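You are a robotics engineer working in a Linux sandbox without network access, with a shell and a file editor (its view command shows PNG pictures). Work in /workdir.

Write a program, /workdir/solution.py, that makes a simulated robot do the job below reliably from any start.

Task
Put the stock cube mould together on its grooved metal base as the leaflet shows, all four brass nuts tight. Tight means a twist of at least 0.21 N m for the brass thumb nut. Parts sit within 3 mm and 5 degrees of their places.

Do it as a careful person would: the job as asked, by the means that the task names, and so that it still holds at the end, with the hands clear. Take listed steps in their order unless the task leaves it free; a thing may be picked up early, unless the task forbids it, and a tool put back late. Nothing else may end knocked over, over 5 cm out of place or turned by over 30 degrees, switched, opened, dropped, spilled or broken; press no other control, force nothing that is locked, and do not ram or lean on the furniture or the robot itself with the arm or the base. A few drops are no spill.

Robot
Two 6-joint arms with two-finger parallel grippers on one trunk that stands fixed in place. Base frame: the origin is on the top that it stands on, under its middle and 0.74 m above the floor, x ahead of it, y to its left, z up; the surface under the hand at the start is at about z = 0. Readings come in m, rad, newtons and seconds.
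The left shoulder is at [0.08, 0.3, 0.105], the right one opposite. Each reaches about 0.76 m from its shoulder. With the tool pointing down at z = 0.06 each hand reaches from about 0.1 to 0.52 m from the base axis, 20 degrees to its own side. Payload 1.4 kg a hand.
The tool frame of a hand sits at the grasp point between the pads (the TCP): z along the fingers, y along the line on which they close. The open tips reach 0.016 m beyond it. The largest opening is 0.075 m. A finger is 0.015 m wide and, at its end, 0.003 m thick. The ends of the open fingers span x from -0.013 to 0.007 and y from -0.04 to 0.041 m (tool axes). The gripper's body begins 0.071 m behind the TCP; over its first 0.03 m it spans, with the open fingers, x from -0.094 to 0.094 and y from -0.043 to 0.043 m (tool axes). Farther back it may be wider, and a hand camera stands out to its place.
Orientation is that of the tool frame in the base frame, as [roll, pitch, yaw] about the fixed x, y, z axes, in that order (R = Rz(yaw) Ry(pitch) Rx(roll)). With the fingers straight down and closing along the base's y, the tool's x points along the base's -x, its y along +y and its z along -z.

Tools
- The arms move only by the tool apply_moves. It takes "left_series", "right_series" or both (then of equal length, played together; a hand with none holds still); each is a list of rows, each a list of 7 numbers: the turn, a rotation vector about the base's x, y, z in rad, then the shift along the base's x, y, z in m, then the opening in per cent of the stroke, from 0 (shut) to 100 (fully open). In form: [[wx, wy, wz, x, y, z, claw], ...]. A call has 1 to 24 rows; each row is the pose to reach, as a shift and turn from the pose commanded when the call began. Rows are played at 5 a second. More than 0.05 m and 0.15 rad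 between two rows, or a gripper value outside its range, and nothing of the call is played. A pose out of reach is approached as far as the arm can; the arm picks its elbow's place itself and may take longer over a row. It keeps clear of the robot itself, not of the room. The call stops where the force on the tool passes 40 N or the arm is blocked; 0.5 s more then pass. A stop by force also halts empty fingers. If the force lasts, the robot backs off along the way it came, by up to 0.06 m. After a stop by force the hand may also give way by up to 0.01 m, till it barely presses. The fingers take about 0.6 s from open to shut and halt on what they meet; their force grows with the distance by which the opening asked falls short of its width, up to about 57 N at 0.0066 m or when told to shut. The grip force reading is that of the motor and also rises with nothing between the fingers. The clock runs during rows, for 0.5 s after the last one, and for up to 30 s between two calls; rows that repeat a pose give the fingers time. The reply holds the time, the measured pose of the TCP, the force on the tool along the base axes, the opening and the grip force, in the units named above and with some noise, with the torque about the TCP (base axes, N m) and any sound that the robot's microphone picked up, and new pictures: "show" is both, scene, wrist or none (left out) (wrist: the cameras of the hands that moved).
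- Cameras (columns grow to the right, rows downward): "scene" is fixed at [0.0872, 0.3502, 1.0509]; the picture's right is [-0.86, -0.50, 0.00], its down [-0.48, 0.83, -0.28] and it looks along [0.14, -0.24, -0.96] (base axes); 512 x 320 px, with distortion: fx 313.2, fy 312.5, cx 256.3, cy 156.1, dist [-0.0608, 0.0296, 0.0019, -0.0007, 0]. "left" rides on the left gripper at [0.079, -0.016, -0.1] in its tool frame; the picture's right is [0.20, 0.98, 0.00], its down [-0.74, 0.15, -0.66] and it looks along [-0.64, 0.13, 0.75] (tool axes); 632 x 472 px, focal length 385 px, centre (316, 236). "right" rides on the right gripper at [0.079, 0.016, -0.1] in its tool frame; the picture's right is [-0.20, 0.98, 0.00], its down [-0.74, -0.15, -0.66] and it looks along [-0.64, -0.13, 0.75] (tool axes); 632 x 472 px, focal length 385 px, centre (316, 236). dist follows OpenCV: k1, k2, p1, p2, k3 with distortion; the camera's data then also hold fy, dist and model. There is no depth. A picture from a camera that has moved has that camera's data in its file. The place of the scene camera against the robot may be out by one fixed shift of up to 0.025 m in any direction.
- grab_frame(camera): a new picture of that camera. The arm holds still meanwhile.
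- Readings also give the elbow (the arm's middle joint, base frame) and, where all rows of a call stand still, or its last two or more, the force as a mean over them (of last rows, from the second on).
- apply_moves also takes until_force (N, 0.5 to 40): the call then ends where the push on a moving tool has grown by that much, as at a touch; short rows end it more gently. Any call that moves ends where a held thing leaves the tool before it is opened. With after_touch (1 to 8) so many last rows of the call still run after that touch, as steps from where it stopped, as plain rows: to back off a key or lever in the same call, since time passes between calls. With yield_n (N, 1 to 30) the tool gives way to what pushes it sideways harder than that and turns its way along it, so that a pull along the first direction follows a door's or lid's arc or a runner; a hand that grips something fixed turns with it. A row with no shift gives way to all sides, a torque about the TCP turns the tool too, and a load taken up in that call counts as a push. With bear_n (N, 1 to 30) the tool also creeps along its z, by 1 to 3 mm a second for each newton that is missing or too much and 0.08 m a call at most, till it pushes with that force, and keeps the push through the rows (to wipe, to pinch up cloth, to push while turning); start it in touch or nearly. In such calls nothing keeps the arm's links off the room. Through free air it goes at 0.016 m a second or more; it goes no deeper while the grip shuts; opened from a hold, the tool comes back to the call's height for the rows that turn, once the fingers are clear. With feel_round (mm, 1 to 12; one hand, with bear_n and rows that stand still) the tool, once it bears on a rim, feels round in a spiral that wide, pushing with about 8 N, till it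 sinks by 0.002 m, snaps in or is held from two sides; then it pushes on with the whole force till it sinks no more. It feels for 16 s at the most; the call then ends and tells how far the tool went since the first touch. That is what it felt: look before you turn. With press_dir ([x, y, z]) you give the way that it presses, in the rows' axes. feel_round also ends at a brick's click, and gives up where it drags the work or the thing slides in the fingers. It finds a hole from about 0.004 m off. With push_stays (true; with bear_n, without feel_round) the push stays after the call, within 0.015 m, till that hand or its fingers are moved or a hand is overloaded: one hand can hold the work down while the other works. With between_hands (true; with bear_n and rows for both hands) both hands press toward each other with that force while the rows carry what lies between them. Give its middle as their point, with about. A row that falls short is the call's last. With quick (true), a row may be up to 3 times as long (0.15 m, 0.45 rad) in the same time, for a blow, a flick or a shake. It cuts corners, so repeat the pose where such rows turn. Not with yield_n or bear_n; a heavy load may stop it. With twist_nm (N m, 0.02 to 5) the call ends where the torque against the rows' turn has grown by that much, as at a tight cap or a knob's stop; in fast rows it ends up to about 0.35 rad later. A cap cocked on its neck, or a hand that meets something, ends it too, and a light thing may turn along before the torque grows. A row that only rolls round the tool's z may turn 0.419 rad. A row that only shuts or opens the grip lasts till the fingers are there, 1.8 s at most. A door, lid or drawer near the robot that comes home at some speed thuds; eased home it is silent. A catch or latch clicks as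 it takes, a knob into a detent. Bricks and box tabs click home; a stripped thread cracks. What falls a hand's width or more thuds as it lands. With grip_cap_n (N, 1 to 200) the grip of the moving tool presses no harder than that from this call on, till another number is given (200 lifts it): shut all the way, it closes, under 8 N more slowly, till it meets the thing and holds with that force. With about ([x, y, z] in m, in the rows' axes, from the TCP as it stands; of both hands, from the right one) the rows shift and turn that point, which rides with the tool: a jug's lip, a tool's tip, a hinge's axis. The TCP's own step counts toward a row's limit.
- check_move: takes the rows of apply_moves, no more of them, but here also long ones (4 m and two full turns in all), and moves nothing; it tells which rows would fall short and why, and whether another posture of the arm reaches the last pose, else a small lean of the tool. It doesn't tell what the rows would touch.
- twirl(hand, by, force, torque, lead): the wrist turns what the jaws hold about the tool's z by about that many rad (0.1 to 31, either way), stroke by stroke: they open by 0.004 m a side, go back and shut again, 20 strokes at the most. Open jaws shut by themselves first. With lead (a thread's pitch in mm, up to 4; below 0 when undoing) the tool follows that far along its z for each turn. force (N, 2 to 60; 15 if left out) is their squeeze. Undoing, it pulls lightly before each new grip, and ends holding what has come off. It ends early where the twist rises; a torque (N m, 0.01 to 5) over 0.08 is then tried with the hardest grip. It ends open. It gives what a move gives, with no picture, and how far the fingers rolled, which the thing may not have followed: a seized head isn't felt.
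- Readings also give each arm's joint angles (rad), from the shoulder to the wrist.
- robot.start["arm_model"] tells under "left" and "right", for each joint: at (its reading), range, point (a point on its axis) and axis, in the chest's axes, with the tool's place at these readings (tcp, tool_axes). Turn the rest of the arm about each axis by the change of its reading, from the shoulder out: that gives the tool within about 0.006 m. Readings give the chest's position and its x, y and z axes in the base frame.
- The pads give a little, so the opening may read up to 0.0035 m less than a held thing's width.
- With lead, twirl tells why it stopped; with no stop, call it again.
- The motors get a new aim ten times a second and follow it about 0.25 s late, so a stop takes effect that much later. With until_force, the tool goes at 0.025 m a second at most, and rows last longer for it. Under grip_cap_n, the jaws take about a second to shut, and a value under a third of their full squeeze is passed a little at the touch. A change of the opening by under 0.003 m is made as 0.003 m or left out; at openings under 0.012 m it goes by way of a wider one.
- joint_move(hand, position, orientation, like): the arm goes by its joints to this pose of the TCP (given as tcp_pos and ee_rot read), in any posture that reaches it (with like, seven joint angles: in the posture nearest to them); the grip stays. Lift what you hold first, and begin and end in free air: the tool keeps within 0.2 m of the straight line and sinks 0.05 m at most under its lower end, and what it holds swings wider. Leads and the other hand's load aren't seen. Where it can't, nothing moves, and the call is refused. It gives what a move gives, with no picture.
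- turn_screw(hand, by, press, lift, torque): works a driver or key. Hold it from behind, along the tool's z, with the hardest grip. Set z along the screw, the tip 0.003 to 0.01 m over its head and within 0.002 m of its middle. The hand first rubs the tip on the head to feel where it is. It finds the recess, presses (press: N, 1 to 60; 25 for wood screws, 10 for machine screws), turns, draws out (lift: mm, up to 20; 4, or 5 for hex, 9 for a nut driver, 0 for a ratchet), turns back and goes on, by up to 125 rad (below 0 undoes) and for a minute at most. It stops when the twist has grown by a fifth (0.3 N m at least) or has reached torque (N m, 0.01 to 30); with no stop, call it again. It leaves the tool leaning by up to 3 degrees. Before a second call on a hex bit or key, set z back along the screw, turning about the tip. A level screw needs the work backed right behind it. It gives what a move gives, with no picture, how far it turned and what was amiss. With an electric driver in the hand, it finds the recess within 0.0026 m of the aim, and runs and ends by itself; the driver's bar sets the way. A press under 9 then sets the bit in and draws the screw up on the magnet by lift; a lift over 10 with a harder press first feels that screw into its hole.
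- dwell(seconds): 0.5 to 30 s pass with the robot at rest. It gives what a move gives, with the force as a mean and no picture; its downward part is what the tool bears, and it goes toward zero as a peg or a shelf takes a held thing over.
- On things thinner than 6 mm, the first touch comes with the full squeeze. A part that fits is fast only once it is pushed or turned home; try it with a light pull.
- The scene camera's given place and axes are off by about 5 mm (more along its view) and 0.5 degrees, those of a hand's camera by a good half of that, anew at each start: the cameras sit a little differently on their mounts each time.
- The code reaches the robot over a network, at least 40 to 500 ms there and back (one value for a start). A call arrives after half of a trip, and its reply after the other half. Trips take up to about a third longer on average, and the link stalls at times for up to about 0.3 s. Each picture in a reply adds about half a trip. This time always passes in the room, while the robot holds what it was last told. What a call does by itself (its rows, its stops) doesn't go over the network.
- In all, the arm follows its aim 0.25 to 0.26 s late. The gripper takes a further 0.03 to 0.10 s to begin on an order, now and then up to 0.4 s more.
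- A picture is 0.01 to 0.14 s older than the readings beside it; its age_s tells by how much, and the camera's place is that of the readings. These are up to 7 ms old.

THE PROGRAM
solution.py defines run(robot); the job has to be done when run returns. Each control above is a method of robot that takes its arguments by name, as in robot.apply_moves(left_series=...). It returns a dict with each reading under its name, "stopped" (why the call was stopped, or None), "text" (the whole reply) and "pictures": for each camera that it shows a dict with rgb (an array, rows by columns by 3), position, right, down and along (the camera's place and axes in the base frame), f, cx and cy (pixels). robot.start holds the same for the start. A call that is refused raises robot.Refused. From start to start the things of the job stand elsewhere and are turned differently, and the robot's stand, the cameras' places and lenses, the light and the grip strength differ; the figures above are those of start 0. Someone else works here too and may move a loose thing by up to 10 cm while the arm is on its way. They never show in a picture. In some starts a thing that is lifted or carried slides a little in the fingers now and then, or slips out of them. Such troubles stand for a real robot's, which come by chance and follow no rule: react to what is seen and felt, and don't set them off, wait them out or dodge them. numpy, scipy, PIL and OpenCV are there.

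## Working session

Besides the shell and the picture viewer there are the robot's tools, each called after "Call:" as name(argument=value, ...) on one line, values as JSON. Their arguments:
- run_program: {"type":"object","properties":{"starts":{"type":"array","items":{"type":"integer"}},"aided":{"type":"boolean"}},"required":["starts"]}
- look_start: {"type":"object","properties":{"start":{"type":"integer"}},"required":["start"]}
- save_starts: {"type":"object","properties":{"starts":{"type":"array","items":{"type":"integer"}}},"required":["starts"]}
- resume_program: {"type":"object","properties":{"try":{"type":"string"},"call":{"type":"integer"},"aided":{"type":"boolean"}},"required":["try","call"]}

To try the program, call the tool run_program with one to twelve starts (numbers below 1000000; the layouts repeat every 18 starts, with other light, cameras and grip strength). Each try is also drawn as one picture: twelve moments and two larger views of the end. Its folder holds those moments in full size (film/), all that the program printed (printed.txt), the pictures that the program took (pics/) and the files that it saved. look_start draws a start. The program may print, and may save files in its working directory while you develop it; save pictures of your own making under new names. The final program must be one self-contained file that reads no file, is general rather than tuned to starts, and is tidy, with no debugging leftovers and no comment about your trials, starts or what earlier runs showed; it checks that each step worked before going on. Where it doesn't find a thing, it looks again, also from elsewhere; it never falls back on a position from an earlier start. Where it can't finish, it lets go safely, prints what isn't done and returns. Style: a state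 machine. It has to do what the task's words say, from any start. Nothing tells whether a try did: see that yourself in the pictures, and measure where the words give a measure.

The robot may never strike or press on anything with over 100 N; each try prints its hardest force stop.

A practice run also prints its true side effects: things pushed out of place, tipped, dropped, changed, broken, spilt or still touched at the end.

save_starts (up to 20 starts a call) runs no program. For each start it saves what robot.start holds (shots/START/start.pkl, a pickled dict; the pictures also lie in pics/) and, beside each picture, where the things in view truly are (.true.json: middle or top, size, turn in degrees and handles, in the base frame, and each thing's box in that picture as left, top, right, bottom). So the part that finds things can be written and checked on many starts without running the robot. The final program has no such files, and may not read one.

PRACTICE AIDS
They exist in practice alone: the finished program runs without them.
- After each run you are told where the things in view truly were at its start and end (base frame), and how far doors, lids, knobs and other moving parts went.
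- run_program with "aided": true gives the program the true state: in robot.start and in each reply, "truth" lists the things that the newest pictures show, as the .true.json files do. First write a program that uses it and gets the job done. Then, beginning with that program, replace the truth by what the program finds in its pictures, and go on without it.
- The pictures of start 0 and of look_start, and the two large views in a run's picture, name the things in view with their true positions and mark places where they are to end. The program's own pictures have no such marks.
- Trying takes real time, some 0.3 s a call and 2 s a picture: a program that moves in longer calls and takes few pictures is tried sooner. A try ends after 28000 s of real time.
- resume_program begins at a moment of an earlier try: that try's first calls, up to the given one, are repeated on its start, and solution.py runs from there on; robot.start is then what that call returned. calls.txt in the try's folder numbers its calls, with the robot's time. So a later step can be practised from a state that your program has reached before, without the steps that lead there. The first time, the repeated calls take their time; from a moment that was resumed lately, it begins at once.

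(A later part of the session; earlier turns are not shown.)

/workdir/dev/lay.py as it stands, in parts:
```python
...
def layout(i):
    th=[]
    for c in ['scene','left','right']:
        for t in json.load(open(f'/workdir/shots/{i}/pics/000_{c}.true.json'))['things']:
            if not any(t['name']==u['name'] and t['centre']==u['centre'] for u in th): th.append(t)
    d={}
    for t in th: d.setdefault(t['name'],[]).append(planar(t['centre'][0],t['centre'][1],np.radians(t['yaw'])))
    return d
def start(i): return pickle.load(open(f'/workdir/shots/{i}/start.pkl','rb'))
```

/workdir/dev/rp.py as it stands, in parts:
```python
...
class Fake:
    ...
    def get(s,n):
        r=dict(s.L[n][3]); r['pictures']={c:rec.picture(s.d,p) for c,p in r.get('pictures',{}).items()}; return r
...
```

```bash
cd /workdir; cat src/70_bench.py
```

```text
# ----------------------------------------------------------------------------------------------
# The work at the bench: finding, carrying, fitting and screwing
# ----------------------------------------------------------------------------------------------

CARRY_HEIGHT = 0.108
SHAKEN = spread(0.003, 0.01)
SLIPPED = spread((0.004, 0.0005, 0.004), (0.01, 0.1, 0.02))
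NUT_START = STUD_TOP - 0.005
TIGHT = 0.36


class Lost(Setback):
    """A part isn't where it was thought to be."""

    def __init__(self, part):
        super().__init__(f"the {part.kind} isn't where it was")
        self.part = part


View = collections.namedtuple("View", "hand picture q")


def eye_of(view):
    return view.hand.pose_at(view.q) @ view.hand.camera.local


def covers(shape, T, other):
    """Whether a shape lying at T covers the middle of another pose."""
    return (np.abs(apply(inverse(T), other[:3, 3])[:2]) < np.array(shape.size[:2]) / 2 + 0.006).all()


def play_in_seat(kind):
    if kind.endswith("slat"):
        return spread((0.0005, 0.0005, 0.0001), (0.015, 0.001, 0.003))
    if kind == "nut":
        return spread((0.0003, 0.0003, 0.001), 0.005)
    return spread((0.001, 0.001, 0.0004), (0.005, 0.005, 0.008))


class Bench:
    def __init__(self, robot):
        self.robot, self.belief = robot, Belief()
        self.hands = [Hand(robot, self.belief, side) for side in SIDES]
        self.room = Room(self.belief, self.hands)
        self.planner = Planner(self.belief, self.hands, self.room)
        self.things = {kind: [self.belief.part(kind) for _ in range(count)] for kind, (count, _) in LOOKS.items()}
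        self.base = self.things["base"][0]
        for size in ("long", "cross"):
            rack = self.things[size + " rack"][0]
            for y in rack.shape.slots:
                self.lodge(self.belief.part(size + " slat"), rack, flat(0, y, RACK_FLOOR))
        self.hints, self.last_seen, self.working = {kind: [] for kind in LOOKS}, {}, None

    @staticmethod
    def lodge(part, parent, local):
        part.seat = local
        part.put(parent, local, play_in_seat(part.kind))

    # Moving about

    def lifted(self, hand, T):
        return raised(T, max(0.0, CARRY_HEIGHT - apply(T, hand.loaded_points())[:, 2].min()))

    def travel(self, hand, goal, opening=None):
        """Goes up, over and down to a pose, after the other hand has made way. Empty fingers take an opening on the way."""
        if self.working not in (None, hand):
            self.park(self.working)
        self.working = hand
        up = [hand.posture(T) for T in hand.line(self.lifted(hand, hand.pose()))]
        over = self.lifted(hand, goal)
        down = [hand.posture(shifted(goal, (over - goal)[:3, 3] * share)) for share in (1, 0.5, 0)]
        first, last, points = up[-1], down[0], hand.loaded_points()
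        drawn_in = hand.posture(hand.stance(0, 0.2))
        ways = []
        for stops in ([], [np.r_[last[0], first[1:]]], [np.r_[first[0], last[1:]]],
                      [np.r_[q[0], drawn_in[1:5], q[5]] for q in (first, last)]):
            stops = [first, *stops, last]
            way = [q for a, b in zip(stops, stops[1:]) for q in np.linspace(a, b, int(np.abs(b - a).max() / 0.15) + 2)[1:]]
            gap = min(min(self.room.clearance(apply(T, points), [hand.held]), self.room.leeway(T)) for T in map(hand.pose_at, way))
            ways.append((gap - 0.002 * len(stops), way))
            if gap > 0.012:
                break
        way = max(ways, key=lambda way: way[0])[1] + down[1:]
        claw = hand.claw if opening is None or hand.held else 100 * opening / STROKE
        hand.follow(up + way, [hand.claw] * len(up) + [claw] * len(way))

    def park(self, hand):
        self.travel(hand, hand.parked())
        self.working = None

    # Seeing

    def in_view(self, hand):
        """The known parts near a hand, with those that sit in something set back to their seats."""
        parts = [part for part in self.belief.known() if apart(part.root().pose(), hand.pose()) < 0.36]
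        for part in parts:
            if part.seat is not None:
                self.lodge(part, part.parent, part.seat)
        return parts

    def sight(self, hand, *need, doubts=(), alone=()):
        """Takes a picture in which the parts in need, with all that they are in or hold, have to be as believed."""
        picture, held = hand.look(), [hand.held] if hand.held else []
        if held and hand.opening < 0.002:
            raise Lost(hand.held)
        groups = [self.belief.family(part) for part in need] + [[part] for part in (*alone, *held)]
        parts = list(dict.fromkeys(self.in_view(hand) + sum(groups, [])))
        doubts = [{hand: SHAKEN, **{part: SLIPPED / 2 for part in held}}, *({part: 2 * SLIPPED} for part in held),
                  *doubts, {hand: 2.5 * SHAKEN}]
        return self.belief.observe(picture, hand.camera, parts, groups, doubts)

    def watch(self, hand, part):
        """Looks at the held part, if any, and at a part that someone may have moved."""
        if part is None:
            if not self.sight(hand):
                raise Lost(hand.held)
            return
        root = part.root()
        if not self.sight(hand, part, alone=[part] if part is not root else [], doubts=[{root: lying(0.012, 0.15)}]):
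            raise Lost(part if hand.held is None or self.sight(hand) else hand.held)

    def aim(self, hand, goal, look, rounds=2, **bounds):
        """Looks and corrects until the tool is at goal(), which changes with each look."""
        for _ in range(rounds):
            look()
            if not hand.settle(goal(), **bounds):
                return

    def missing(self):
        return [kind for kind, things in self.things.items() if any(part.local is None for part in things)]

    def forget(self, part):
        self.last_seen[part] = part.pose()
        self.hints[part.kind] = []
        part.parent = part.local = part.seat = None

    def taken(self, T):
        """Whether a known part lies at this place."""
        return any(covers(part.shape, part.pose(), T) for part in self.belief.known() if part.parent is None)

    def confirm(self, view, kind, place):
        """Takes a missing part to lie near a place if its edges show there."""
        hand, part = view.hand, next(part for part in self.things[kind] if part.local is None)
        if part in self.last_seen and abs(wrap(yaw_of(place) - yaw_of(self.last_seen[part]))) > np.pi / 2:
            place = place @ flat(yaw=np.pi)
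        others, before = self.in_view(hand), self.belief.save()
        part.put(None, place, lying(0.014, 0.12))
        family = self.belief.family(part)
        matches = self.belief.observe(view.picture, hand.camera, others + family, [family], [{hand: SHAKEN}])
        found, doubt = part.local, self.belief.doubt(part, hand.camera)
        part.local = None
        if matches and matches[0].good(0.62, 40) and doubt[:2].max() < 0.004 and not self.taken(found):
            for other in self.belief.known("bar", "nut"):
                if other.parent is None and covers(part.shape, found, other.pose()):
                    self.forget(other)
            part.local = found
        else:
            self.belief.restore(before)

    def view(self, hand):
        return View(hand, hand.look(), hand.q)

    def review(self, views):
        """Learns what some views show of the known parts."""
        for view in views:
            view.hand.recall(view.q)
            if known := self.in_view(view.hand):
                self.belief.observe(view.picture, view.hand.camera, known, [known], [{view.hand: SHAKEN}])

    def seek(self, view, kind):
        """Tries the hints for a kind of part that a view bears out."""
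        view.hand.recall(view.q)
        fresh, tried = sightings(view.picture, eye_of(view), kind), []
        for _, place in sorted(fresh + self.hints[kind], key=lambda hint: -hint[0]):
            outline = apply(inverse(eye_of(view)) @ place, SHAPES[kind].outline())
            shown = view.picture.lookup(view.picture.free, view.picture.pixels(outline)).mean() > 0.65
            backed = any(apart(place, T) < 0.05 and merit > 0.55 for merit, T in fresh)
            repeated = any(apart(place, T) < 0.02 and abs(wrap(yaw_of(place) - yaw_of(T), np.pi)) < 0.2 for T in tried)
            if kind in self.missing() and shown and backed and not repeated and not self.taken(place) and len(tried) < 4:
                tried.append(place)
                self.confirm(view, kind, place)
        self.hints[kind] += fresh

    def discover(self, views):
        """Looks for the missing parts in some views, the large ones first, and charts the table."""
        postures = [hand.q for hand in self.hands]
        self.review(views)
        for kind in self.missing():
            merits = [max((merit for merit, _ in sightings(view.picture, eye_of(view), kind)), default=0) for view in views]
            for k in np.argsort(merits)[::-1]:
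                if kind in self.missing() and merits[k] > 0:
                    self.seek(views[k], kind)
            if len(views) > 1 and kind not in self.missing():
                self.review([view for view, merit in zip(views, merits) if merit > 0])
        self.room.chart([(view.picture, eye_of(view)) for view in views])
        for hand, q in zip(self.hands, postures):
            hand.recall(q)

    def glance(self, data):
        """Takes hints from a picture of the scene camera."""
        picture = Picture(data)
        for kind in self.missing():
            self.hints[kind] += sightings(picture, picture.place, kind)

    def sweep(self, radius=0.14, spin=0.0):
        """Swings the hands over the table, looking for parts and mapping what is in the way."""
        views = []
        for hand in self.lookouts():
            for heading in np.linspace(-1.25 if radius < 0.16 else -0.8, PARKED if radius < 0.16 else 0.7, 7):
                self.travel(hand, hand.stance(heading, radius, spin * hand.outward), STROKE)
                views.append(self.view(hand))
        self.discover(views)

    def lookouts(self):
        """The hands to search with: a hand that holds something is not put aside."""
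        return [hand for hand in self.hands if hand.held] or self.hands

    def vantages(self, T, back=0.03, height=0.135, hands=None):
        """Hands and poses from which a place can be seen well, the easiest first."""
        options = []
        for hand in hands or self.lookouts():
            for spin, tilt in itertools.product((0, -0.8, 0.8, -1.6, 1.6), (0, 0.2, 0.4)):
                yaw = hand.heading_to(T) + spin
                view = tool_down(flat(*T[:2, 3], height, yaw)[:3] @ (-back - 0.2 * tilt, 0, 0, 1), yaw, tilt)
                options.append((self.planner.strain(hand, view, 0, STROKE, None) + tilt + 0.3 * abs(spin), hand, view))
        return [option[1:] for option in sorted(options, key=lambda option: option[0]) if option[0] < BEARABLE]

    def visit_hints(self, kind, count):
        """Takes a closer look at the likeliest places of a missing kind of part."""
        for _ in range(count):
            hints = [hint for hint in self.hints[kind] if not self.taken(hint[1])]
            if kind not in self.missing() or not hints:
                return
            place = max(hints, key=lambda hint: hint[0])[1]
            for hand, view in self.vantages(place, 0.03 + SHAPES[kind].size[0] / 5)[:1]:
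                self.travel(hand, view, STROKE)
                self.discover([self.view(hand)])
            self.hints[kind] = [hint for hint in self.hints[kind] if apart(hint[1], place) > 0.03]

    # Taking and putting

    def pick(self, plan):
        hand, part, hold = plan.hand, plan.part, plan.hold
        above = part.shape.size[2] - hold.height + 0.009

        def goal(height=0.0):
            return raised(upright(part.pose()) @ flat(yaw=plan.spin) @ plan.grip, height)

        def look():
            self.watch(hand, part)

        planned = part.pose()
        self.travel(hand, goal(0.06), hold.opening)
        look()
        if apart(planned, part.pose()) > 0.03:
            raise Setback(f"the {part.kind} has been moved")
        hand.go(goal(above))
        self.aim(hand, lambda: goal(above), look, side=0.002, height=0.003, lean=0.03, yaw=0.03)
        hand.go(goal())
        self.aim(hand, goal, look, side=0.0015, height=0.002, lean=0.025, yaw=0.025)
        hand.open_to(0, 2)
        if abs(hand.opening - hold.width) > 0.003:
            hand.open_to(hold.opening, 2)
            raise Setback(f"the fingers didn't close on the {part.kind} as they should")
        part.seat, hand.held = None, part
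        part.put(hand, inverse(hand.pose()) @ upright(part.pose()) @ flat(yaw=plan.spin),
                 spread((0.0008, 0.0015, 0.0008), (0.025, 0.015, 0.025)))
        hand.go(raised(hand.pose(), 0.04), 0.012)
        if not self.sight(hand):
            raise Setback(f"the {part.kind} doesn't show in the fingers")

    def carried_to(self, hand, target):
        """The target, turned so that the hand reaches it best with its part as it now holds it."""
        part = hand.held
        cost, spin = self.planner.best_spin(hand, part, where(target), inverse(part.local), 0.005, hand.opening + 0.008)
        if not np.isfinite(cost):
            raise Setback(f"the {part.kind} can't be put there with this grip")
        return target._replace(local=target.local @ flat(yaw=spin))

    def place(self, hand, target):
        """Brings the held part into its target."""
        part = hand.held

        def goal(z, x=0.0, y=0.0, yaw=0.0, pitch=0.0):
            return where(target) @ flat(x, y, z, yaw) @ pose(turn(-EY * pitch), (0, 0, 0)) @ inverse(part.local)

        def look():
            self.watch(hand, target.parent)

        gates = GATES[part.kind] if target.seat else (0.016,)
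        if part.kind == "lid" and target.seat:
            for spin in (0.9, -0.9):
                self.travel(hand, shifted(goal(0.05), turn(EZ * spin) @ upright(goal(0))[:3, :3] @ (-0.07, 0, 0)))
                look()
        self.travel(hand, goal(gates[0] + 0.03))
        look()
        if target.parent is None:
            hand.go(goal(gates[0]))
            hand.go(goal(-0.002), 0.005, touch=True)
            return
        slotted = part.kind == "long slat" or part.kind == "cross slat" and not target.seat
        lead = (0.003, 0, 0, 0.004 / (part.shape.size[0] / 2)) if slotted else ()
        drift = 0.0
        for attempt in range(4):
            for gate in gates:
                hand.go(goal(gate, *lead), 0.025 if gate == gates[0] else 0.005, touch=gate != gates[0])
                self.aim(hand, lambda: goal(gate, *lead), look, 3, side=0.001)
            if slotted:
                self.slot_in(hand, goal, where(target), lead[3], drift)
            else:
                line = hand.line(goal(0), 0.004)
                hand.trace(line + line[-1:], pushes=[(0, 0, 0)] * len(line) + [(0, 0, -1.5)], touch=True)
                if self.astray(part, target)[1] > 0.0015:
                    self.wriggle(hand, goal, self.astray(part, target)[1], 1.0 + attempt)
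            look()
            if self.astray(part, target)[1] < HOME[part.kind]:
                return
            drift = np.clip(drift + 0.7 * (inverse(where(target)) @ part.pose())[1, 3], -0.003, 0.003)
        raise Setback(f"the {part.kind} doesn't go home")

    @staticmethod
    def astray(part, target):
        """How far a part's underside is off its target at most: sideways, and upward."""
        outline = part.shape.outline()
        outline = outline[outline[:, 2] == 0]
        off = apply(inverse(where(target)) @ part.pose(), outline) - outline
        return np.abs(off[:, :2]).max(), off[:, 2].max()

    def slot_in(self, hand, goal, seat, pitch, drift):
        """Feels a slat's near end into its slot, draws it up against the slot's end, and lets the rest down."""
        path = [(0.012, 0.003, 0, pitch)] + [(0.008, 0.003, yaw, pitch) for yaw in (0, 0.012, 0.025, 0, -0.012, -0.025, -0.012, 0)]
        pushes = [(0, 0, 0)] * 2 + [(0, 0, -1)] * 7
        path += [(0.006, 0, 0, pitch), (0.005, 0, 0, 0.8 * pitch), (0.004, 0, 0, 0.4 * pitch)]
        pushes += [(-1.5, 0, -1), (-2.5, 0, -1), (-2.5, 0, -1)]
        for k, yaw in enumerate((0, 0.012, 0, -0.012, 0, 0.015, 0, -0.015, 0, 0)):
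            path.append((max(0.0, 0.003 - 0.001 * k), 0, yaw, 0))
            pushes.append((-2.0 * (k < 5), 0, -2))
        poses = [goal(z, x, -drift, yaw, slope) for z, x, yaw, slope in path]
        hand.trace(poses, pushes=np.array(pushes) @ seat[:3, :3].T, touch=True)

    def wriggle(self, hand, goal, height, sway):
        """Presses the held part down lightly while it sways round its place."""
        angles = np.arange(20) * np.pi / 4
        size = np.interp(angles, (0, 2 * np.pi, 3.5 * np.pi, angles[-1]), (0.4, 1, 1, 0))
        heights = np.interp(angles, (0, 2.5 * np.pi, angles[-2]), (height, max(0.0, height - 0.003), 0))
        poses = [goal(z, 0.0015 * s * np.cos(a), 0.0015 * s * np.sin(a), 0.012 * s * np.sin(1.5 * a)) for a, s, z in zip(angles, size, heights)]
        pushes = [goal(0)[:3, :3] @ hand.held.local[:3, :3] @ (sway * s * np.cos(a), sway * s * np.sin(a), -1.0) for a, s in zip(angles, size)]
        hand.trace(poses, pushes=pushes, touch=True)

    def release(self, hand, target, opening):
        part = hand.held
        hand.follow([hand.q], touch=True)
        hand.open_to(opening, 2)
        hand.held = None
        part.put(target.parent, target.local, spread((0.0015, 0.0015, 0.002), (0.03, 0.02, 0.015)) if target.parent else lying(0.004, 0.04))
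        hand.go(raised(hand.pose(), 0.035), 0.012)

    def inspect(self, hand, part, target):
        """Whether a part that was let go sits in its target."""
        if part.kind == "lid":
            for hand, view in self.vantages(part.pose(), 0.13, hands=[hand])[:1]:
                self.travel(hand, view)
        astray = spread((0.003, 0.003, 0.007), (0.08, 0.05, 0.03)) if target.parent else lying(0.01, 0.1)
        if not self.sight(hand, part, alone=[part], doubts=[{part: astray}]):
            raise Lost(part)
        if target.parent is None:
            return True
        sideways, upward = self.astray(part, target)
        if sideways > 0.004 or upward > HOME[part.kind]:
            return False
        self.lodge(part, target.parent, target.local)
        return True

    # Screwing

    def prove(self, hand, nut, grip):
        pass

    def screw(self, nut, tighten):
        """Turns a nut, stroke by stroke: down to just over its bar, or on until it holds against a firm twist."""
        hand, grip, yaws = self.planner.strokes(nut)
        opening = HOLDS["nut"][0].opening

        def goal(yaw=yaws[0], height=0.0):
            return raised(flat(*nut.pose()[:3, 3], yaw) @ grip, height)

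        def look():
            if not self.sight(hand, nut, alone=[nut]):
                raise Setback("the nut doesn't show on its stud")
            nut.seat = flat(*nut.seat[:2, 3], np.clip(nut.local[2, 3], BAR_TOP, NUT_START))

        middle = len(yaws) // 2
        self.travel(hand, goal(yaws[middle], 0.025), opening)
        look()
        hand.go(goal(yaws[middle]))
        hand.trace([goal(yaw) for yaw in yaws[middle::-3]] + [goal()], speed=3)
        for _ in range(int((24 if tighten else 70) / np.ptp(yaws))):
            self.aim(hand, goal, look, side=0.0025, height=0.002, lean=0.03, yaw=0.1)
            if not tighten and nut.seat[2, 3] < BAR_TOP + 0.0013:
                return
            hand.open_to(0, 3, grip_cap_n=200 if tighten else 25)
            if tighten:
                held = hand.trace([goal(yaw) for yaw in yaws[1:23]], touch=True, twist_nm=TIGHT)
            else:
                held = hand.trace([goal(yaw) for yaw in yaws[::-3][::-1]], speed=3, touch=True)
            if held:
                self.prove(hand, nut, grip)
            hand.follow([hand.q], touch=True)
            hand.open_to(opening, 2, grip_cap_n=200)
            if held:
                return
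            turned = wrap(yaw_of(hand.pose() @ inverse(grip)) - yaws[middle]) + yaws[middle]
            hand.trace([goal(yaw) for yaw in yaws[yaws > turned][::3][::-1]] or [goal()], speed=3)
        raise Setback("the nut doesn't run down" if not tighten else "the nut doesn't get tight")
```

```bash
cd /workdir; cat src/80_job.py dev/dbg.py dev/mk.sh dev/build.py dev/lg.sh
```

```text
# ----------------------------------------------------------------------------------------------
# The job
# ----------------------------------------------------------------------------------------------

STUDS = [(x, y) for x in (-STUD_X, STUD_X) for y in (-STUD_Y, STUD_Y)]
# The leaflet's steps, each with its seats on the base.
LEAFLET = {"long slat": [flat(0, (k - 1.5) * PITCH, GROOVE_FLOOR) for k in range(4)],
           "cross slat": [flat((k - 2.5) * PITCH, 0, BASE_TOP, np.pi / 2) for k in range(6)],
           "lid": [flat(0, 0, GRID_TOP - LID_SKIRT)],
           "bar": [flat(x, 0, BAR_FLOOR, np.pi / 2) for x in (-STUD_X, STUD_X)],
           "nut": [flat(x, y, NUT_START) for x, y in STUDS]}
PATIENCE = 8


class Job:
    """The state machine. Each state is a method that gives the name of the next one."""

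    def __init__(self, robot):
        self.robot, self.bench = robot, Bench(robot)
        self.state, self.plan, self.target, self.wanted = "survey", None, None, None
        self.setbacks, self.searches, self.down, self.tight = 0, 0, [], []

    def run(self):
        while self.state:
            try:
                self.state = getattr(self, self.state)()
            except (Setback, self.robot.Refused) as trouble:
                print(f"{self.state}: {trouble}")
                self.trouble, self.setbacks = trouble, self.setbacks + 1
                self.state = None if self.state == "give_up" else "give_up" if self.setbacks > PATIENCE else "recover"

    def seated(self, kind):
        return [part for part in self.bench.belief.parts if part.kind == kind and part.parent is self.bench.base and part.seat is not None]

    def open_seats(self, kind):
        return [Target(self.bench.base, seat, True) for seat in LEAFLET[kind]
                if all(apart(seat, part.seat) > 0.01 for part in self.seated(kind))]

    def survey(self):
        for hand in self.bench.hands:
            hand.calibrate(self.robot.start["pictures"][hand.side])
        self.bench.glance(self.robot.start["pictures"]["scene"])
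        self.bench.sweep()
        for kind in self.bench.missing():
            self.bench.visit_hints(kind, 3)
        return "choose"

    def choose(self):
        bench = self.bench
        if bench.working and bench.working.held:
            self.wanted = "base"
            return "search" if bench.base.local is None else "place"
        kind = next((kind for kind in LEAFLET if self.open_seats(kind)), None)
        if kind is None:
            return "screw"
        parts = [part for part in bench.belief.known(kind) if part not in self.seated(kind)]
        if bench.base.local is None or not parts:
            self.wanted = "base" if parts else kind.replace("slat", "rack")
            return "search"
        seats = self.open_seats(kind)
        if astray := [part for part in parts if part.parent is bench.base]:
            parts, seats = astray[:1], [min(seats, key=lambda seat: apart(seat.local, astray[0].local))]
        self.plan = bench.planner.plan(parts, seats[:1] if kind.endswith("slat") else seats)
        if self.plan is None:
            raise Setback(f"no way was found to bring a {kind} to its place")
        return "pick"

    def search(self):
        bench = self.bench
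        if bench.working and not bench.working.held:
            bench.park(bench.working)
        bench.glance(self.robot.grab_frame(camera="scene")["pictures"]["scene"])
        bench.visit_hints(self.wanted, 3)
        if self.wanted in bench.missing():
            self.searches += 1
            bench.sweep(*((0.22, 0.0), (0.2, -1.4), (0.14, 0.0), (0.2, 1.4))[(self.searches - 1) % 4])
            bench.visit_hints(self.wanted, 3)
        if self.wanted in bench.missing():
            raise Setback(f"a {self.wanted} is still missing")
        return "choose"

    def pick(self):
        part = self.plan.part
        self.origin = Target(part.parent, part.local if part.seat is None else part.seat, False)
        self.bench.pick(self.plan)
        return "place"

    def place(self):
        hand = self.plan.hand
        self.target = self.bench.carried_to(hand, self.plan.target)
        self.bench.place(hand, self.target)
        self.bench.release(hand, self.target, self.plan.hold.opening)
        return "inspect"

    def inspect(self):
        if not self.bench.inspect(self.plan.hand, self.plan.part, self.target):
            raise Setback(f"the {self.plan.part.kind} isn't home")
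        if self.target.seat:
            self.setbacks = 0
        return "choose"

    def screw(self):
        nut = next((nut for nut in self.seated("nut") if nut not in self.down), None)
        if nut is None:
            return "tighten"
        self.bench.screw(nut, False)
        self.down.append(nut)
        self.setbacks = 0
        return "screw"

    def tighten(self):
        nut = next((nut for nut in self.down[::-1] if nut not in self.tight), None)
        if nut is None:
            return "finish"
        self.bench.screw(nut, True)
        self.tight.append(nut)
        self.setbacks = 0
        return "tighten"

    def recover(self):
        bench, hand = self.bench, self.bench.working
        if hand is None:
            return "choose"
        if hand.held:
            hand.open_to(0, 3)
            if hand.opening < 0.002:
                print("dropped", hand.held.kind)
                part, hand.held = hand.held, None
                near = apart(part.pose(), where(self.origin)) < 0.01
                bench.forget(part)
                if part.kind.endswith("slat"):
                    if not near:
                        return "give_up"
                    bench.lodge(part, self.origin.parent, self.origin.local)
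                    if not bench.sight(hand, part, alone=[part]):
                        return "give_up"
                self.trouble = None
        elif hand.claw == 0:
            hand.open_to(hand.opening + 0.014, 2, grip_cap_n=200)
        hand.go(bench.lifted(hand, hand.pose()), 0.015)
        if isinstance(self.trouble, Lost) and self.trouble.part is not hand.held:
            bench.forget(self.trouble.part.root())
        return "choose"

    def finish(self):
        self.bench.park(self.bench.working)
        print("The mould is together and its four nuts are tight.")

    def give_up(self):
        hand = self.bench.working
        if hand:
            hand.look()
            self.bench.park(hand)
            self.robot.grab_frame(camera="scene")
        print("Not done")


def run(robot):
    Job(robot).run()
"""Development wrapper round Job: logging, overlays, checkpoints."""
from dv import *
import core, os, pickle, time, sys, traceback
from rec import Rec
np.set_printoptions(precision=1,suppress=True,linewidth=220)
mm=lambda v:np.asarray(v)*1000
class G: job=None; f=None; off=0; ov=True; stop=None; t0=time.time()
def log(*a):
    print(f'[{G.job.robot._n-1+G.off}]',*a,file=G.f); G.f.flush()
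def name(p): return f'{p.kind}#{p.belief.parts.index(p)}' if p in p.belief.parts else 'fingers'
def truth(part,reply):
    ts=[u for u in reply.get('truth') or [] if part.kind.split()[0] in u['name'] and part.kind.split()[-1] in u['name']]
    if not ts or part.root().local is None: return ''
    c=apply(part.pose(),EZ*part.shape.size[2]/2); t=min(ts,key=lambda u:np.linalg.norm(np.array(u['centre'])-c))
    if np.linalg.norm(np.array(t['centre'])-c)>0.04: return ''
    b=[u for u in reply['truth'] if u['name']=='mould base']
    if b: G.base=flat(*b[0]['centre'][:2],0,np.radians(b[0]['yaw']))
    r=mm(apply(inverse(G.base),t['centre'])) if hasattr(G,'base') else ''
    return f"TRUTH {t['centre']} inbase {r} yaw {t['yaw']} tilt {t['tilt']} {t['foot_top_z']}"
_learn=Belief.learn
def learn(s,picture,camera,parts):
    m=_learn(s,picture,camera,parts); G.ms.append(m); return m
Belief.learn=learn
_obs=Belief.observe
def observe(s,picture,camera,parts,need,doubts=()):
    G.ms=[]; t=time.time(); r=_obs(s,picture,camera,parts,need,doubts); h=camera.parent
    txt=' | '.join(' '.join('%s%d:%.2f'%(g[0].kind[0] if g[0].kind else 'f',*(lambda x:(x.points,x.edges))(Match.of([m[p] for p in g]))) for g in need) for m in G.ms)
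    log('   obs',h.side[0],'OK' if r else 'FAIL',txt,f'{time.time()-t:.1f}s','F',h.force,'op',round(h.opening*1000,1))
    if G.ov:
        n=G.job.robot._n-1+G.off; cv2.imwrite(f'ov/{n:04d}.jpg',overlay(s,picture,camera,parts,scale=1.5)[:580])
    j=G.job
    if h.held and j.target is not None and j.state=='place':
        log('      rel',mm(twist_of(inverse(where(j.target))@h.held.pose())),truth(h.held,h.reply))
    return r
Belief.observe=observe
def wrapm(cls,n,after):
    f=getattr(cls,n)
    def g(s,*a,**k):
        t=time.time(); r=f(s,*a,**k); after(s,r,time.time()-t,*a,**k); return r
    setattr(cls,n,g)
wrapm(Bench,'travel',lambda s,r,t,h,goal,*a:log('  travel',h.side,mm(h.miss(goal))))
wrapm(Hand,'go',lambda s,r,t,goal,*a,**k:log('  go',mm(s.miss(goal)),'F',s.force))
wrapm(Hand,'settle',lambda s,r,t,goal,*a,**k:r and log('  settle',r,mm(s.miss(goal))))
wrapm(Hand,'open_to',lambda s,r,t,w,*a,**k:log('  open',w,'->',s.opening,s.grip_force,'F',s.force,'T',mm(s.torque)))
def traced(s,r,t,poses,**k):
    if 'pushes' in k or 'speed' in k or 'twist_nm' in k: log('  trace',mm(s.miss(poses[-1])),'F',s.force,'T',mm(s.torque),truth(s.held,s.reply) if s.held else '',r or '')
wrapm(Hand,'trace',traced)
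wrapm(Planner,'plan',lambda s,r,t,*a:log('PLAN',r and (float(round(r.cost,2)),r.hand.side,name(r.part),'tilt',float(round(np.pi-tilt_of(r.grip),2)),mm(r.grip[:3,3]),'seat' if r.target.seat else 'RELAY',mm(r.target.local[:3,3])),f'{t:.1f}s'))
wrapm(Planner,'strokes',lambda s,r,t,*a:log('STROKES',r[0].side,'tilt',round(np.pi-tilt_of(r[1]),2),'span',round(np.ptp(r[2]),2),f'{t:.1f}s'))
wrapm(Bench,'inspect',lambda s,r,t,h,p,tg:log('INSPECT',name(p),r,mm(twist_of(inverse(tg.local)@G.last_local.get(p,p.local))),truth(p,h.reply)))
wrapm(Bench,'confirm',lambda s,r,t,v,kind,place:log('  confirm',kind,mm(place[:2,3]),[mm(p.local[:2,3]) for p in s.things[kind] if p.local is not None]))
G.last_local={}
_sight=Bench.sight
def sight(s,hand,*a,**k):
    r=_sight(s,hand,*a,**k)
    for p in k.get('alone',()):
        G.last_local[p]=p.local
        if G.job.state in('screw','tighten'): log('      nut',mm(p.local[:3,3]),truth(p,hand.reply))
    return r
Bench.sight=sight
def prove(s,hand,nut,grip):
    y0=yaw_of(hand.pose()@inverse(grip)); c=nut.pose()[:3,3]; q=hand.q; last=len(G.job.tight)==3
    for k in range(1,(16 if last else 3)+1):
        y=y0-0.03*k-(0.04*max(0,k-6))
        q2=hand.posture(flat(*c,y)@grip); hand.play([q2-q]*3,touch=True); q=q2
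        log('  PROVE',k,round(1000*(y0-y)),round(1000*wrap(y0-yaw_of(hand.pose()@inverse(grip)))),'F',hand.force,'T',mm(hand.torque))
        if k%3==0 or k==1: hand.look(); log('     after T',mm(hand.torque),truth(nut,hand.reply))
        if hand.chain.room(q2)<0.12: break
Bench.prove=prove
def checkpoint(j):
    r=j.robot; holders=[j,j.bench,*j.bench.hands]; keep=[h.reply for h in j.bench.hands]; tr=getattr(j,'trouble',None); j.trouble=None
    for o in holders: o.robot=None
    for h in j.bench.hands: h.reply=None
    pickle.dump(j,open(f'ck/{r._n-1+G.off:04d}.pkl','wb'))
    for o in holders: o.robot=r
    for h,k in zip(j.bench.hands,keep): h.reply=k
    j.trouble=tr
class Stop(Exception): pass
LIMIT=4500
def stated(n):
    f=getattr(Job,n)
    def g(s):
        log('STATE',n,f'{time.time()-G.t0:.0f}s')
        if n!='recover': checkpoint(s)
        if n in('recover','give_up','finish'): log('LAST',[h.reply['text'][-300:] for h in s.bench.hands if h is s.bench.working])
        if G.stop and G.stop(s) or time.time()-G.t0>LIMIT: raise Stop()
        try: return f(s)
        except (Setback,s.robot.Refused) as e: log('SETBACK',e); raise
    setattr(Job,n,g)
for n in [n for n,f in vars(Job).items() if callable(f) and f.__code__.co_argcount==1 and n not in('run',)]: stated(n)
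def begin(robot,resume=None,stop=None,ov=True):
    for d in ('ov','ck'): os.makedirs(d,exist_ok=True)
    G.f=open('dbg.txt','w'); G.stop=stop; G.ov=ov; r=Rec(robot)
    if resume:
        j=pickle.load(open(resume,'rb')); G.off=int(os.path.basename(resume)[:4])
        for o in [j,j.bench,*j.bench.hands]: o.robot=r
        for h in j.bench.hands: h.reply=robot.start
        for p in j.bench.belief.parts: p.shape=SHAPES[p.kind]
    else: j=Job(r)
    G.job=j; return j
def main(robot,**k):
    j=begin(robot,**k)
    try: j.run()
    except Stop: print('stopped by dev')
#!/bin/bash
# usage: mk.sh 'stop expression' [checkpoint file] ; writes the dev solution.py
cd /workdir; python3 dev/build.py
R=None; [ -n "$2" ] && R="'/workdir/runs/$2'"
cat > solution.py <<F
import sys; sys.path.insert(0,'/workdir/dev')
import dbg
def run(robot): dbg.main(robot,resume=$R,stop=lambda j:$1)
F
import glob,sys
src=''.join(open(f).read() for f in sorted(glob.glob('/workdir/src/*.py')))
open('/workdir/dev/core.py','w').write(src)
#!/bin/bash
# lg.sh run from to [pattern]
awk -v a=$2 -v b=$3 '{n=substr($1,2)+0} n>=a&&n<=b' /workdir/runs/$1/dbg.txt | grep -v LAST | grep "${4:-.}" | sed 's/TRUTH \[[^]]*\]//; s/  */ /g; s/array//g; s/\[ /[/g' | cut -c1-${W:-170}
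```

```bash
cd /workdir; sed -n 298,340p src/30_belief.py; sed -n 1,60p src/40_arm.py; ls runs | tail -30; cat dev/rec.py dev/rp.py dev/ins.py; cat dev/lay.py
```

```text
        return np.array(owners, int), np.reshape(points, (-1, 3)), np.array(colours, int)

    def pixels_of(self, guesses, owners, points):
        """The pixels of some points of the parts, for each of many guesses."""
        pixels = np.zeros((len(guesses), len(points), 2))
        for k in np.unique(owners):
            twists = self.offset[k] + guesses @ self.basis[k].T
            moved = points[owners == k] @ Rotation.from_rotvec(twists[:, 3:]).as_matrix().transpose(0, 2, 1) + twists[:, None, :3]
            pixels[:, owners == k] = self.picture.pixels(apply(self.seen[k], moved))
        return pixels

    def search(self):
        """Tries many guesses from the prior, then refines the most promising ones."""
        picture, random = self.picture, self.belief.random
        count = np.bincount(self.owner)[self.owner]
        chance = self.rows[:, 12] / np.sqrt(count)
        some = random.choice(len(self.rows), min(200, len(self.rows)), False, chance / chance.sum())
        sector = np.round(np.arctan2(self.normals[some, 1], self.normals[some, 0]) * 12 / np.pi).astype(int) % 12
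        spots = self.spots()

        def colour_merit(guesses):
            if not len(spots[0]):
                return np.zeros(len(guesses))
            shares = picture.lookup(picture.colours(), self.pixels_of(guesses, *spots[:2]))
            right = np.take_along_axis(shares, spots[2][None, :, None], 2)[..., 0]
            return right.sum(1) / (shares.sum((1, 2)) + 3)

        def merit(guesses, width):
            pixels = self.pixels_of(guesses, self.owner[some], self.rows[some, :3])
            free = picture.lookup(picture.free, pixels)
            u = np.clip(pixels[..., 0], 0, picture.width - 1).round().astype(int)
            v = np.clip(pixels[..., 1], 0, picture.height - 1).round().astype(int)
            hits = np.exp(-picture.edge_maps()[v, u, sector] / width) * free
            return hits.sum(1) / (free.sum(1) + 12) + 0.6 * colour_merit(guesses) - 0.002 * (guesses ** 2).sum(1)

        guesses = random.normal(size=(800, len(self.origin))) * random.uniform(0.2, 1.5, (800, 1))
        for width, scatter in ((max(4.0, self.reach / 3), 0.35), (max(3.0, self.reach / 6), 0.15)):
            best = guesses[np.argsort(-merit(guesses, width))[:30]]
            guesses = np.r_[best, np.repeat(best, 16, 0) + random.normal(size=(480, len(self.origin))) * scatter]
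        starts = np.r_[guesses[np.argsort(-merit(guesses, 3.0))[[0, 1, 3, 8, 20, 50]]], [self.origin]]
        ends = np.array([self.refine(guess, (10, 7, 5, 3, 3), self.stride)[0] for guess in starts])
        ends = ends[np.argsort(-merit(ends, 1.5))]
        return self.best_of([*ends[:2], *self.swarm(ends[0])])


# ----------------------------------------------------------------------------------------------
# The arms: kinematics, their errors, and the moves that the robot is asked for
# ----------------------------------------------------------------------------------------------

JOINTS = [0, 1, 3, 4, 5, 6]
STROKE = 0.075
FLIP = np.diag([-1.0, 1.0, -1.0])
# For each joint: how far its command must lead to overcome friction, its backlash (rad), its spring (N m / rad).
DEAD_BAND = np.array([0.006, 0.0115, 0.0095, 0.0105, 0.01, 0.0065])
BACKLASH = np.array([0.0023, 0.0, 0.0, 0.0007, 0.002, 0.0007])
STIFFNESS = np.array([90.0, 95.0, 95.0, 10.0, 11.0, 10.0])
PLAY = spread(0.0012, 0.004)
PARKED = 1.35


def row_between(A, B, claw):
    return [*turn_of(B[:3, :3] @ A[:3, :3].T).tolist(), *(B[:3, 3] - A[:3, 3]).tolist(), float(claw)]


class Chain:
    """A turning base, three pitch joints in one plane, a sideways wrist and a roll."""

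    def __init__(self, start, side):
        model = start["arm_model"][side]
        q, self.range = np.array(model["at"])[JOINTS], np.array(model["range"])[JOINTS]
        point, axis = np.array(model["point"])[JOINTS] + start["chest position"], np.array(model["axis"])[JOINTS]
        self.foot = point[0] * (1, 1, 0)
        self.sign = np.sign(axis[0, 2])
        outward = np.cross(axis[1], EZ)
        wrist = point[4] + axis[4] * (axis[4] @ (point[5] - point[4]))
        plane = np.array([[(p - self.foot) @ outward, p[2]] for p in (point[1], point[2], point[3], wrist)])
        links = np.diff(plane, axis=0)
        self.shoulder, self.lengths = plane[0], np.linalg.norm(links, axis=1)
        self.bends = wrap(np.arctan2(links[:, 0], links[:, 1]) - np.cumsum(q[1:4]))
        self.reach = np.array(model["tool_axes"]) @ (np.array(model["tcp"]) + start["chest position"] - wrist)

    def forward(self, q):
        """The tool's pose, and a point on and the direction of each joint's axis."""
        heading = turn(EZ * self.sign * q[0])
        angles = np.cumsum(q[1:4]) + self.bends
        plane = np.cumsum(np.r_[[self.shoulder], np.c_[np.sin(angles), np.cos(angles)] * self.lengths[:, None]], 0)
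        points = self.foot + plane[:, :1] * heading[:, 0] + plane[:, 1:] * EZ
        pitched = heading @ turn(EY * (q[1:4].sum() - np.pi))
        leaned = pitched @ turn(-EX * self.sign * (q[4] - np.pi / 2))
        R = leaned @ turn(-EZ * self.sign * q[5]) @ FLIP
        axes = np.array([EZ * self.sign, *[heading[:, 1]] * 3, -self.sign * pitched[:, 0], -self.sign * leaned[:, 2]])
        return pose(R, points[3] + R @ self.reach), np.r_[[self.foot], points, points[3:]], axes

    def tool(self, q):
        return self.forward(q)[0]

    def solve(self, T):
        """The joint angles for a tool pose; out of reach, the elbow comes out straight."""
        wrist = T[:3, 3] - T[:3, :3] @ self.reach - self.foot
        heading = np.arctan2(wrist[1], wrist[0])
        R = turn(-EZ * heading) @ T[:3, :3] @ FLIP
        pitch, lean, roll = np.arctan2(R[0, 2], R[2, 2]), -np.arcsin(np.clip(R[1, 2], -1, 1)), np.arctan2(R[1, 0], R[1, 1])
        last = pitch + np.pi + self.bends[2]
013_start4
013_start5
013_start6
013_start7
013_start8
014_start0
014_start7
015_start0
016_start0
017_start0
017_start1
017_start2
017_start3
018_start9
019_start0
019_start1
019_start2
019_start3
019_start4
019_start5
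020_start10
020_start11
020_start12
020_start2
020_start4
020_start5
020_start6
020_start7
020_start8
020_start9
"""Development wrapper: logs every call and reply to log.pkl (pictures as files)."""
import pickle, time, cv2, os, numpy as np
class Rec:
    def __init__(s,robot):
        s._r=robot; s.Refused=robot.Refused; s.start=robot.start; s._n=0; s._f=open('log.pkl','wb'); os.makedirs('im',exist_ok=True)
        s._log('start',{},robot.start,0)
    def _log(s,name,kw,r,dt):
        r=dict(r); pics={}
        for c,p in (r.get('pictures') or {}).items():
            p=dict(p); f=f'im/{s._n:04d}_{c}.png'; cv2.imwrite(f,p.pop('rgb')[:,:,::-1],[cv2.IMWRITE_PNG_COMPRESSION,1]); p['file']=f; pics[c]=p
        r['pictures']=pics
        pickle.dump((s._n,name,kw,r,dt),s._f); s._f.flush(); s._n+=1
    def note(s,tag,**kw):
        pickle.dump((s._n-1,'note',dict(tag=tag,**kw),{},0),s._f); s._f.flush()
    def __getattr__(s,name):
        def call(**kw):
            t=time.time()
            try: r=getattr(s._r,name)(**kw)
            except s.Refused as e:
                s._log(name,kw,{'refused':str(e)},time.time()-t); raise
            s._log(name,kw,r,time.time()-t); return r
        return call
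def load(d):
    out=[]
    with open(d+'/log.pkl','rb') as f:
        while True:
            try: out.append(pickle.load(f))
            except EOFError: break
    return out
def picture(d,p):
    p=dict(p); p['rgb']=cv2.imread(d+'/'+p['file'])[:,:,::-1].copy(); return p
"""Offline replay: feeds the logged replies of a run to a checkpointed job."""
from dv import *
import core, pickle, rec
np.set_printoptions(precision=1,suppress=True,linewidth=200)
mm=lambda v:np.asarray(v)*1000
class Halt(Exception): pass
class Fake:
    class Refused(Exception): pass
    def __init__(s,d,n):
        s.d=d; s.L={e[0]:e for e in rec.load(d) if e[1]!='note'}; s.n=n; s.start=s.get(0); s.halt=10**9
    def get(s,n):
        r=dict(s.L[n][3]); r['pictures']={c:rec.picture(s.d,p) for c,p in r.get('pictures',{}).items()}; return r
    def __getattr__(s,name):
        def call(**kw):
            if s.n>=s.halt: raise Halt()
            s.n+=1; return s.get(s.n)
        return call
def job(run,n):
    d='/workdir/runs/'+run; r=Fake(d,n)
    if n==0: return Job(r)
    j=pickle.load(open(f'{d}/ck/{n:04d}.pkl','rb'))
    for o in [j,j.bench,*j.bench.hands]: o.robot=r
    for h in j.bench.hands: h.reply=r.get(n)
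    for p in j.bench.belief.parts: p.shape=SHAPES[p.kind]
    return j
def until_observe(j,n):
    """Runs the job up to the observation of call n; gives its arguments."""
    o=Belief.observe; got=[]
    def f(s,*a,**k):
        if j.robot.n>=n: got.append(a); raise Halt()
        return o(s,*a,**k)
    Belief.observe=f
    try: j.run()
    except Halt: pass
    Belief.observe=o
    return got[0]
import sys,re,glob,collections
for kind in ('long slat','cross slat','lid','bar','nut'):
  out=collections.defaultdict(list)
  for f in sorted(sum((glob.glob(f'/workdir/runs/{p}*/dbg.txt') for p in sys.argv[1:]),[])):
    for blk in open(f).read().split('] PLAN ')[1:]:
        h=blk.split('\n')[0]
        if f"'{kind}#" not in h or 'STATE place' not in blk: continue
        tilt=re.search(r"'tilt', (\S+),",h).group(1); b=blk.split('STATE place',1)[1].split('STATE inspect')[0]
        out[tilt].append(len(re.findall(r'\] +trace',b)))
  print(kind,{k:''.join(str(min(9,x)) for x in v) for k,v in sorted(out.items())})
import json, pickle, numpy as np
from vis import planar
def layout(i):
    th=[]
    for c in ['scene','left','right']:
        for t in json.load(open(f'/workdir/shots/{i}/pics/000_{c}.true.json'))['things']:
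            if not any(t['name']==u['name'] and t['centre']==u['centre'] for u in th): th.append(t)
    d={}
    for t in th: d.setdefault(t['name'],[]).append(planar(t['centre'][0],t['centre'][1],np.radians(t['yaw'])))
    return d
def start(i): return pickle.load(open(f'/workdir/shots/{i}/start.pkl','rb'))
```

View /workdir/start0/pics/000_scene.png

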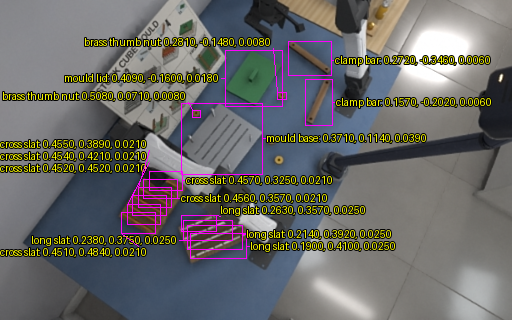

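```bash
cd /workdir; python3 dev/ins.py 019 020; for s in 4 7; do echo == $s; grep -n "PLAN\|SETBACK" runs/020_start$s/dbg.txt | cut -c1-170 | head -40; done
```

```text
long slat {'0.0': '11111111111711111111111121111111111111', '0.1': '1111111', '0.2': '121111', '0.3': '111', '0.4': '10', '0.5': '111'}
cross slat {'0.1': '1111111111111111111121111111212112111', '0.2': '1111122211211111', '0.3': '12', '0.4': '22119', '0.5': '2421', '0.6': '22229'}
lid {'0.0': '111', '0.1': '1', '0.2': '1', '0.3': '11', '0.4': '10', '0.5': '3', '0.6': '1'}
bar {'0.0': '19201', '0.1': '211212', '0.2': '121', '0.3': '101', '0.4': '8112', '0.6': '2'}
nut {'0.0': '1111311111111111111111', '0.1': '1', '0.2': '1', '0.3': '1311', '0.4': '111', '0.5': '1122', '0.6': '212'}
== 4
98:[29] PLAN (0.64, 'right', 'long slat#11', 'tilt', 0.5, array([-7.7,  0. , 34. ]), 'seat', array([  0., -45.,  12.])) 0.4s
133:[57] PLAN (0.63, 'left', 'long slat#10', 'tilt', 0.4, array([-6.2,  0. , 34.7]), 'seat', array([  0., -15.,  12.])) 0.6s
170:[90] PLAN (0.55, 'left', 'long slat#12', 'tilt', 0.3, array([-4.7,  0. , 35.3]), 'seat', array([ 0., 15., 12.])) 0.3s
200:[112] PLAN (0.49, 'left', 'long slat#13', 'tilt', 0.2, array([-3.2,  0. , 35.7]), 'seat', array([ 0., 45., 12.])) 0.2s
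230:[133] PLAN (2.29, 'right', 'cross slat#14', 'tilt', 0.6, array([-11. ,   0. ,  32.2]), 'seat', array([-75.,   0.,  20.])) 0.4s
272:[169] PLAN (1.68, 'left', 'cross slat#19', 'tilt', 0.5, array([-9.7,  0. , 33. ]), 'seat', array([-45.,   0.,  20.])) 0.3s
321:[214] SETBACK the base isn't where it was
358:[241] SETBACK a base is still missing
399:[268] SETBACK a base is still missing
440:[299] SETBACK a base is still missing
479:[328] SETBACK a base is still missing
520:[360] SETBACK a base is still missing
559:[389] SETBACK a base is still missing
606:[419] SETBACK a base is still missing
651:[450] SETBACK a base is still missing
== 7
75:[29] PLAN (0.33, 'right', 'long slat#12', 'tilt', 0.1, array([-1.6,  0. , 35.9]), 'seat', array([  0., -45.,  12.])) 1.9s
107:[55] PLAN (0.3, 'right', 'long slat#13', 'tilt', 0.0, array([ 0.,  0., 36.]), 'seat', array([  0., -15.,  12.])) 0.3s
138:[78] PLAN (0.3, 'right', 'long slat#11', 'tilt', 0.0, array([ 0.,  0., 36.]), 'seat', array([ 0., 15., 12.])) 0.4s
170:[101] PLAN (0.32, 'right', 'long slat#10', 'tilt', 0.1, array([-1.6,  0. , 35.9]), 'seat', array([ 0., 45., 12.])) 0.2s
203:[126] PLAN (1.55, 'right', 'cross slat#14', 'tilt', 0.4, array([-8.2,  0. , 33.7]), 'seat', array([-75.,   0.,  20.])) 0.8s
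300:[216] SETBACK the cross slat doesn't go home
386:[283] SETBACK the cross slat doesn't go home
462:[342] SETBACK the cross slat doesn't go home
542:[400] SETBACK the cross slat doesn't go home
608:[451] SETBACK the cross slat doesn't go home
686:[514] SETBACK the cross slat doesn't go home
754:[563] SETBACK the cross slat doesn't go home
835:[626] SETBACK the cross slat doesn't go home
903:[675] SETBACK the cross slat doesn't go home
```

```bash
cd /workdir; cat > /tmp/l.py <<'E'
import sys; sys.path.insert(0,'dev')
from lay import *
np.set_printoptions(precision=2,suppress=True,linewidth=200)
for i in range(18):
    d=layout(i); s=start(i)
    f=lambda T:(round(float(T[0,3]),2),round(float(T[1,3]),2),int(np.degrees(np.arctan2(T[1,0],T[0,0]))))
    m=lambda k:tuple(np.round(np.mean([T[:2,3] for T in d[k]],0),2).tolist()) if k in d else None
    print(i,'base',[f(T) for T in d.get('mould base',[])],'long',m('long slat'),'cross',m('cross slat'),'lid',m('mould lid'))
E
python3 /tmp/l.py; cat dev/pr.py | head -40
```

```text
0 base [(0.37, 0.11, -95)] long (0.23, 0.38) cross (0.45, 0.4) lid (0.41, -0.16)
1 base [(0.27, 0.11, -80)] long (0.3, 0.4) cross (0.48, 0.39) lid (0.45, -0.14)
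2 base [(0.38, 0.06, -89)] long (0.28, 0.31) cross (0.48, 0.31) lid (0.44, -0.18)
3 base [(0.37, 0.0, 97)] long (0.26, 0.29) cross (0.46, 0.3) lid (0.44, -0.25)
4 base [(0.38, -0.07, -96)] long (0.25, 0.2) cross (0.44, 0.2) lid (0.44, -0.33)
5 base [(0.33, 0.22, -88)] long (0.24, 0.49) cross (0.47, 0.5) lid (0.46, -0.01)
6 base [(0.39, -0.18, -89)] long (0.18, -0.02) cross (0.45, 0.09) lid (0.45, -0.44)
7 base [(0.39, -0.19, -97)] long (0.2, 0.06) cross (0.48, 0.11) lid (0.4, -0.46)
8 base [(0.31, 0.08, -87)] long (0.2, 0.34) cross (0.42, 0.32) lid (0.4, -0.18)
9 base [(0.25, 0.08, 178)] long (0.34, 0.39) cross (0.53, 0.36) lid (0.45, -0.14)
10 base [(0.38, -0.09, -103)] long (0.26, 0.19) cross (0.5, 0.19) lid (0.46, -0.37)
11 base [(0.39, 0.12, -89)] long (0.25, 0.36) cross (0.47, 0.37) lid (0.45, -0.12)
12 base [(0.39, -0.01, 88)] long (0.23, 0.28) cross (0.44, 0.26) lid (0.45, -0.24)
13 base [(0.23, 0.07, -4)] long (0.23, 0.34) cross (0.41, 0.3) lid (0.4, -0.19)
14 base [(0.3, 0.18, 10)] long (0.26, 0.46) cross (0.45, 0.43) lid (0.4, -0.1)
15 base [(0.37, 0.11, -90)] long (0.27, 0.37) cross (0.48, 0.38) lid (0.46, -0.14)
16 base [(0.4, -0.08, -92)] long (0.18, 0.13) cross (0.47, 0.19) lid (0.45, -0.32)
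17 base [(0.4, -0.0, -91)] long (0.24, 0.24) cross (0.46, 0.27) lid (0.44, -0.26)
from rp import *
import re,collections
from lay import start
P=pickle.load(open('../runs/018_start9/probe.pkl','rb')); st=start(9); C={s:Chain(st,s) for s in SIDES}
print(C['left'].foot,C['left'].shoulder,mm(C['left'].lengths),mm(C['left'].reach),mm(C['left'].bends))
why=lambda t:(re.findall(r'row \d+: ([^;)]*)',t) or ['ok'])[-1]
print(collections.Counter(why(p[3]) for p in P)); print(P[0][3][:200])
def seg(pts,a,b):
    t=np.clip((pts-a)@(b-a)/((b-a)@(b-a)),0,1); return np.linalg.norm(pts-a-t[:,None]*(b-a),axis=1).min()
rows=[]
for side,q,qo,t in P:
    o=SIDES[side=='left']; T,pts,_=C[side].forward(q); To,po,_=C[o].forward(qo)
    g=apply(T,gripper_points(0.045,(0.079,-0.016 if side=='left' else 0.016,-0.1)))
    arm=np.vstack([np.linspace(pts[i],pts[i+1],8) for i in (2,3)]+[np.linspace(pts[4],T[:3,3],8)[:5]])
    rows.append((why(t),min(seg(g,po[i],po[i+1]) for i in range(4)),min(seg(arm,po[i],po[i+1]) for i in range(4)),np.linalg.norm(g[:,:2],axis=1).min(),np.linalg.norm(arm[:,:2],axis=1).min(),min(seg(g,pts[i],pts[i+1]) for i in range(2))))
for w in sorted({r[0] for r in rows}):
    a=np.array([r[1:] for r in rows if r[0]==w]); print(w,len(a))
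    if w=='ok': print(mm(np.sort(a,0)[:6]).round().T)
    else: print(mm(np.sort(a,0)[::-1][:8]).round().T)
im=np.full((700,1500,3),255,np.uint8)
X=lambda p:(int(750-p[1]*1400),int(520-p[0]*1400))
for side,q,qo,t in P:
    T,pts,_=C[side].forward(q); s=np.array([1,1 if side=='left' else -1,1]); w=why(t); rs=re.findall(r'row (\d+):',t)
    c=(0,160,0) if w=='ok' else (0,0,255) if 'body' in w else (255,0,0)
    if 'body' in w and '3' not in rs: c=(0,200,255)
    cv2.circle(im,X(T[:3,3]*s),int(2+T[2,3]*35),c,1+(w!='ok')); cv2.line(im,X(T[:3,3]*s),X(apply(T,(0.015,0,0))*s),c,1)
for p in ((0,0),C['left'].foot,C['right'].foot): cv2.circle(im,X(p),8,(0,0,0),-1)
cv2.imwrite('/tmp/a.png',im)
for p in [p for p in P if 'body' in p[3]][:4]: print(p[3][:330])
```

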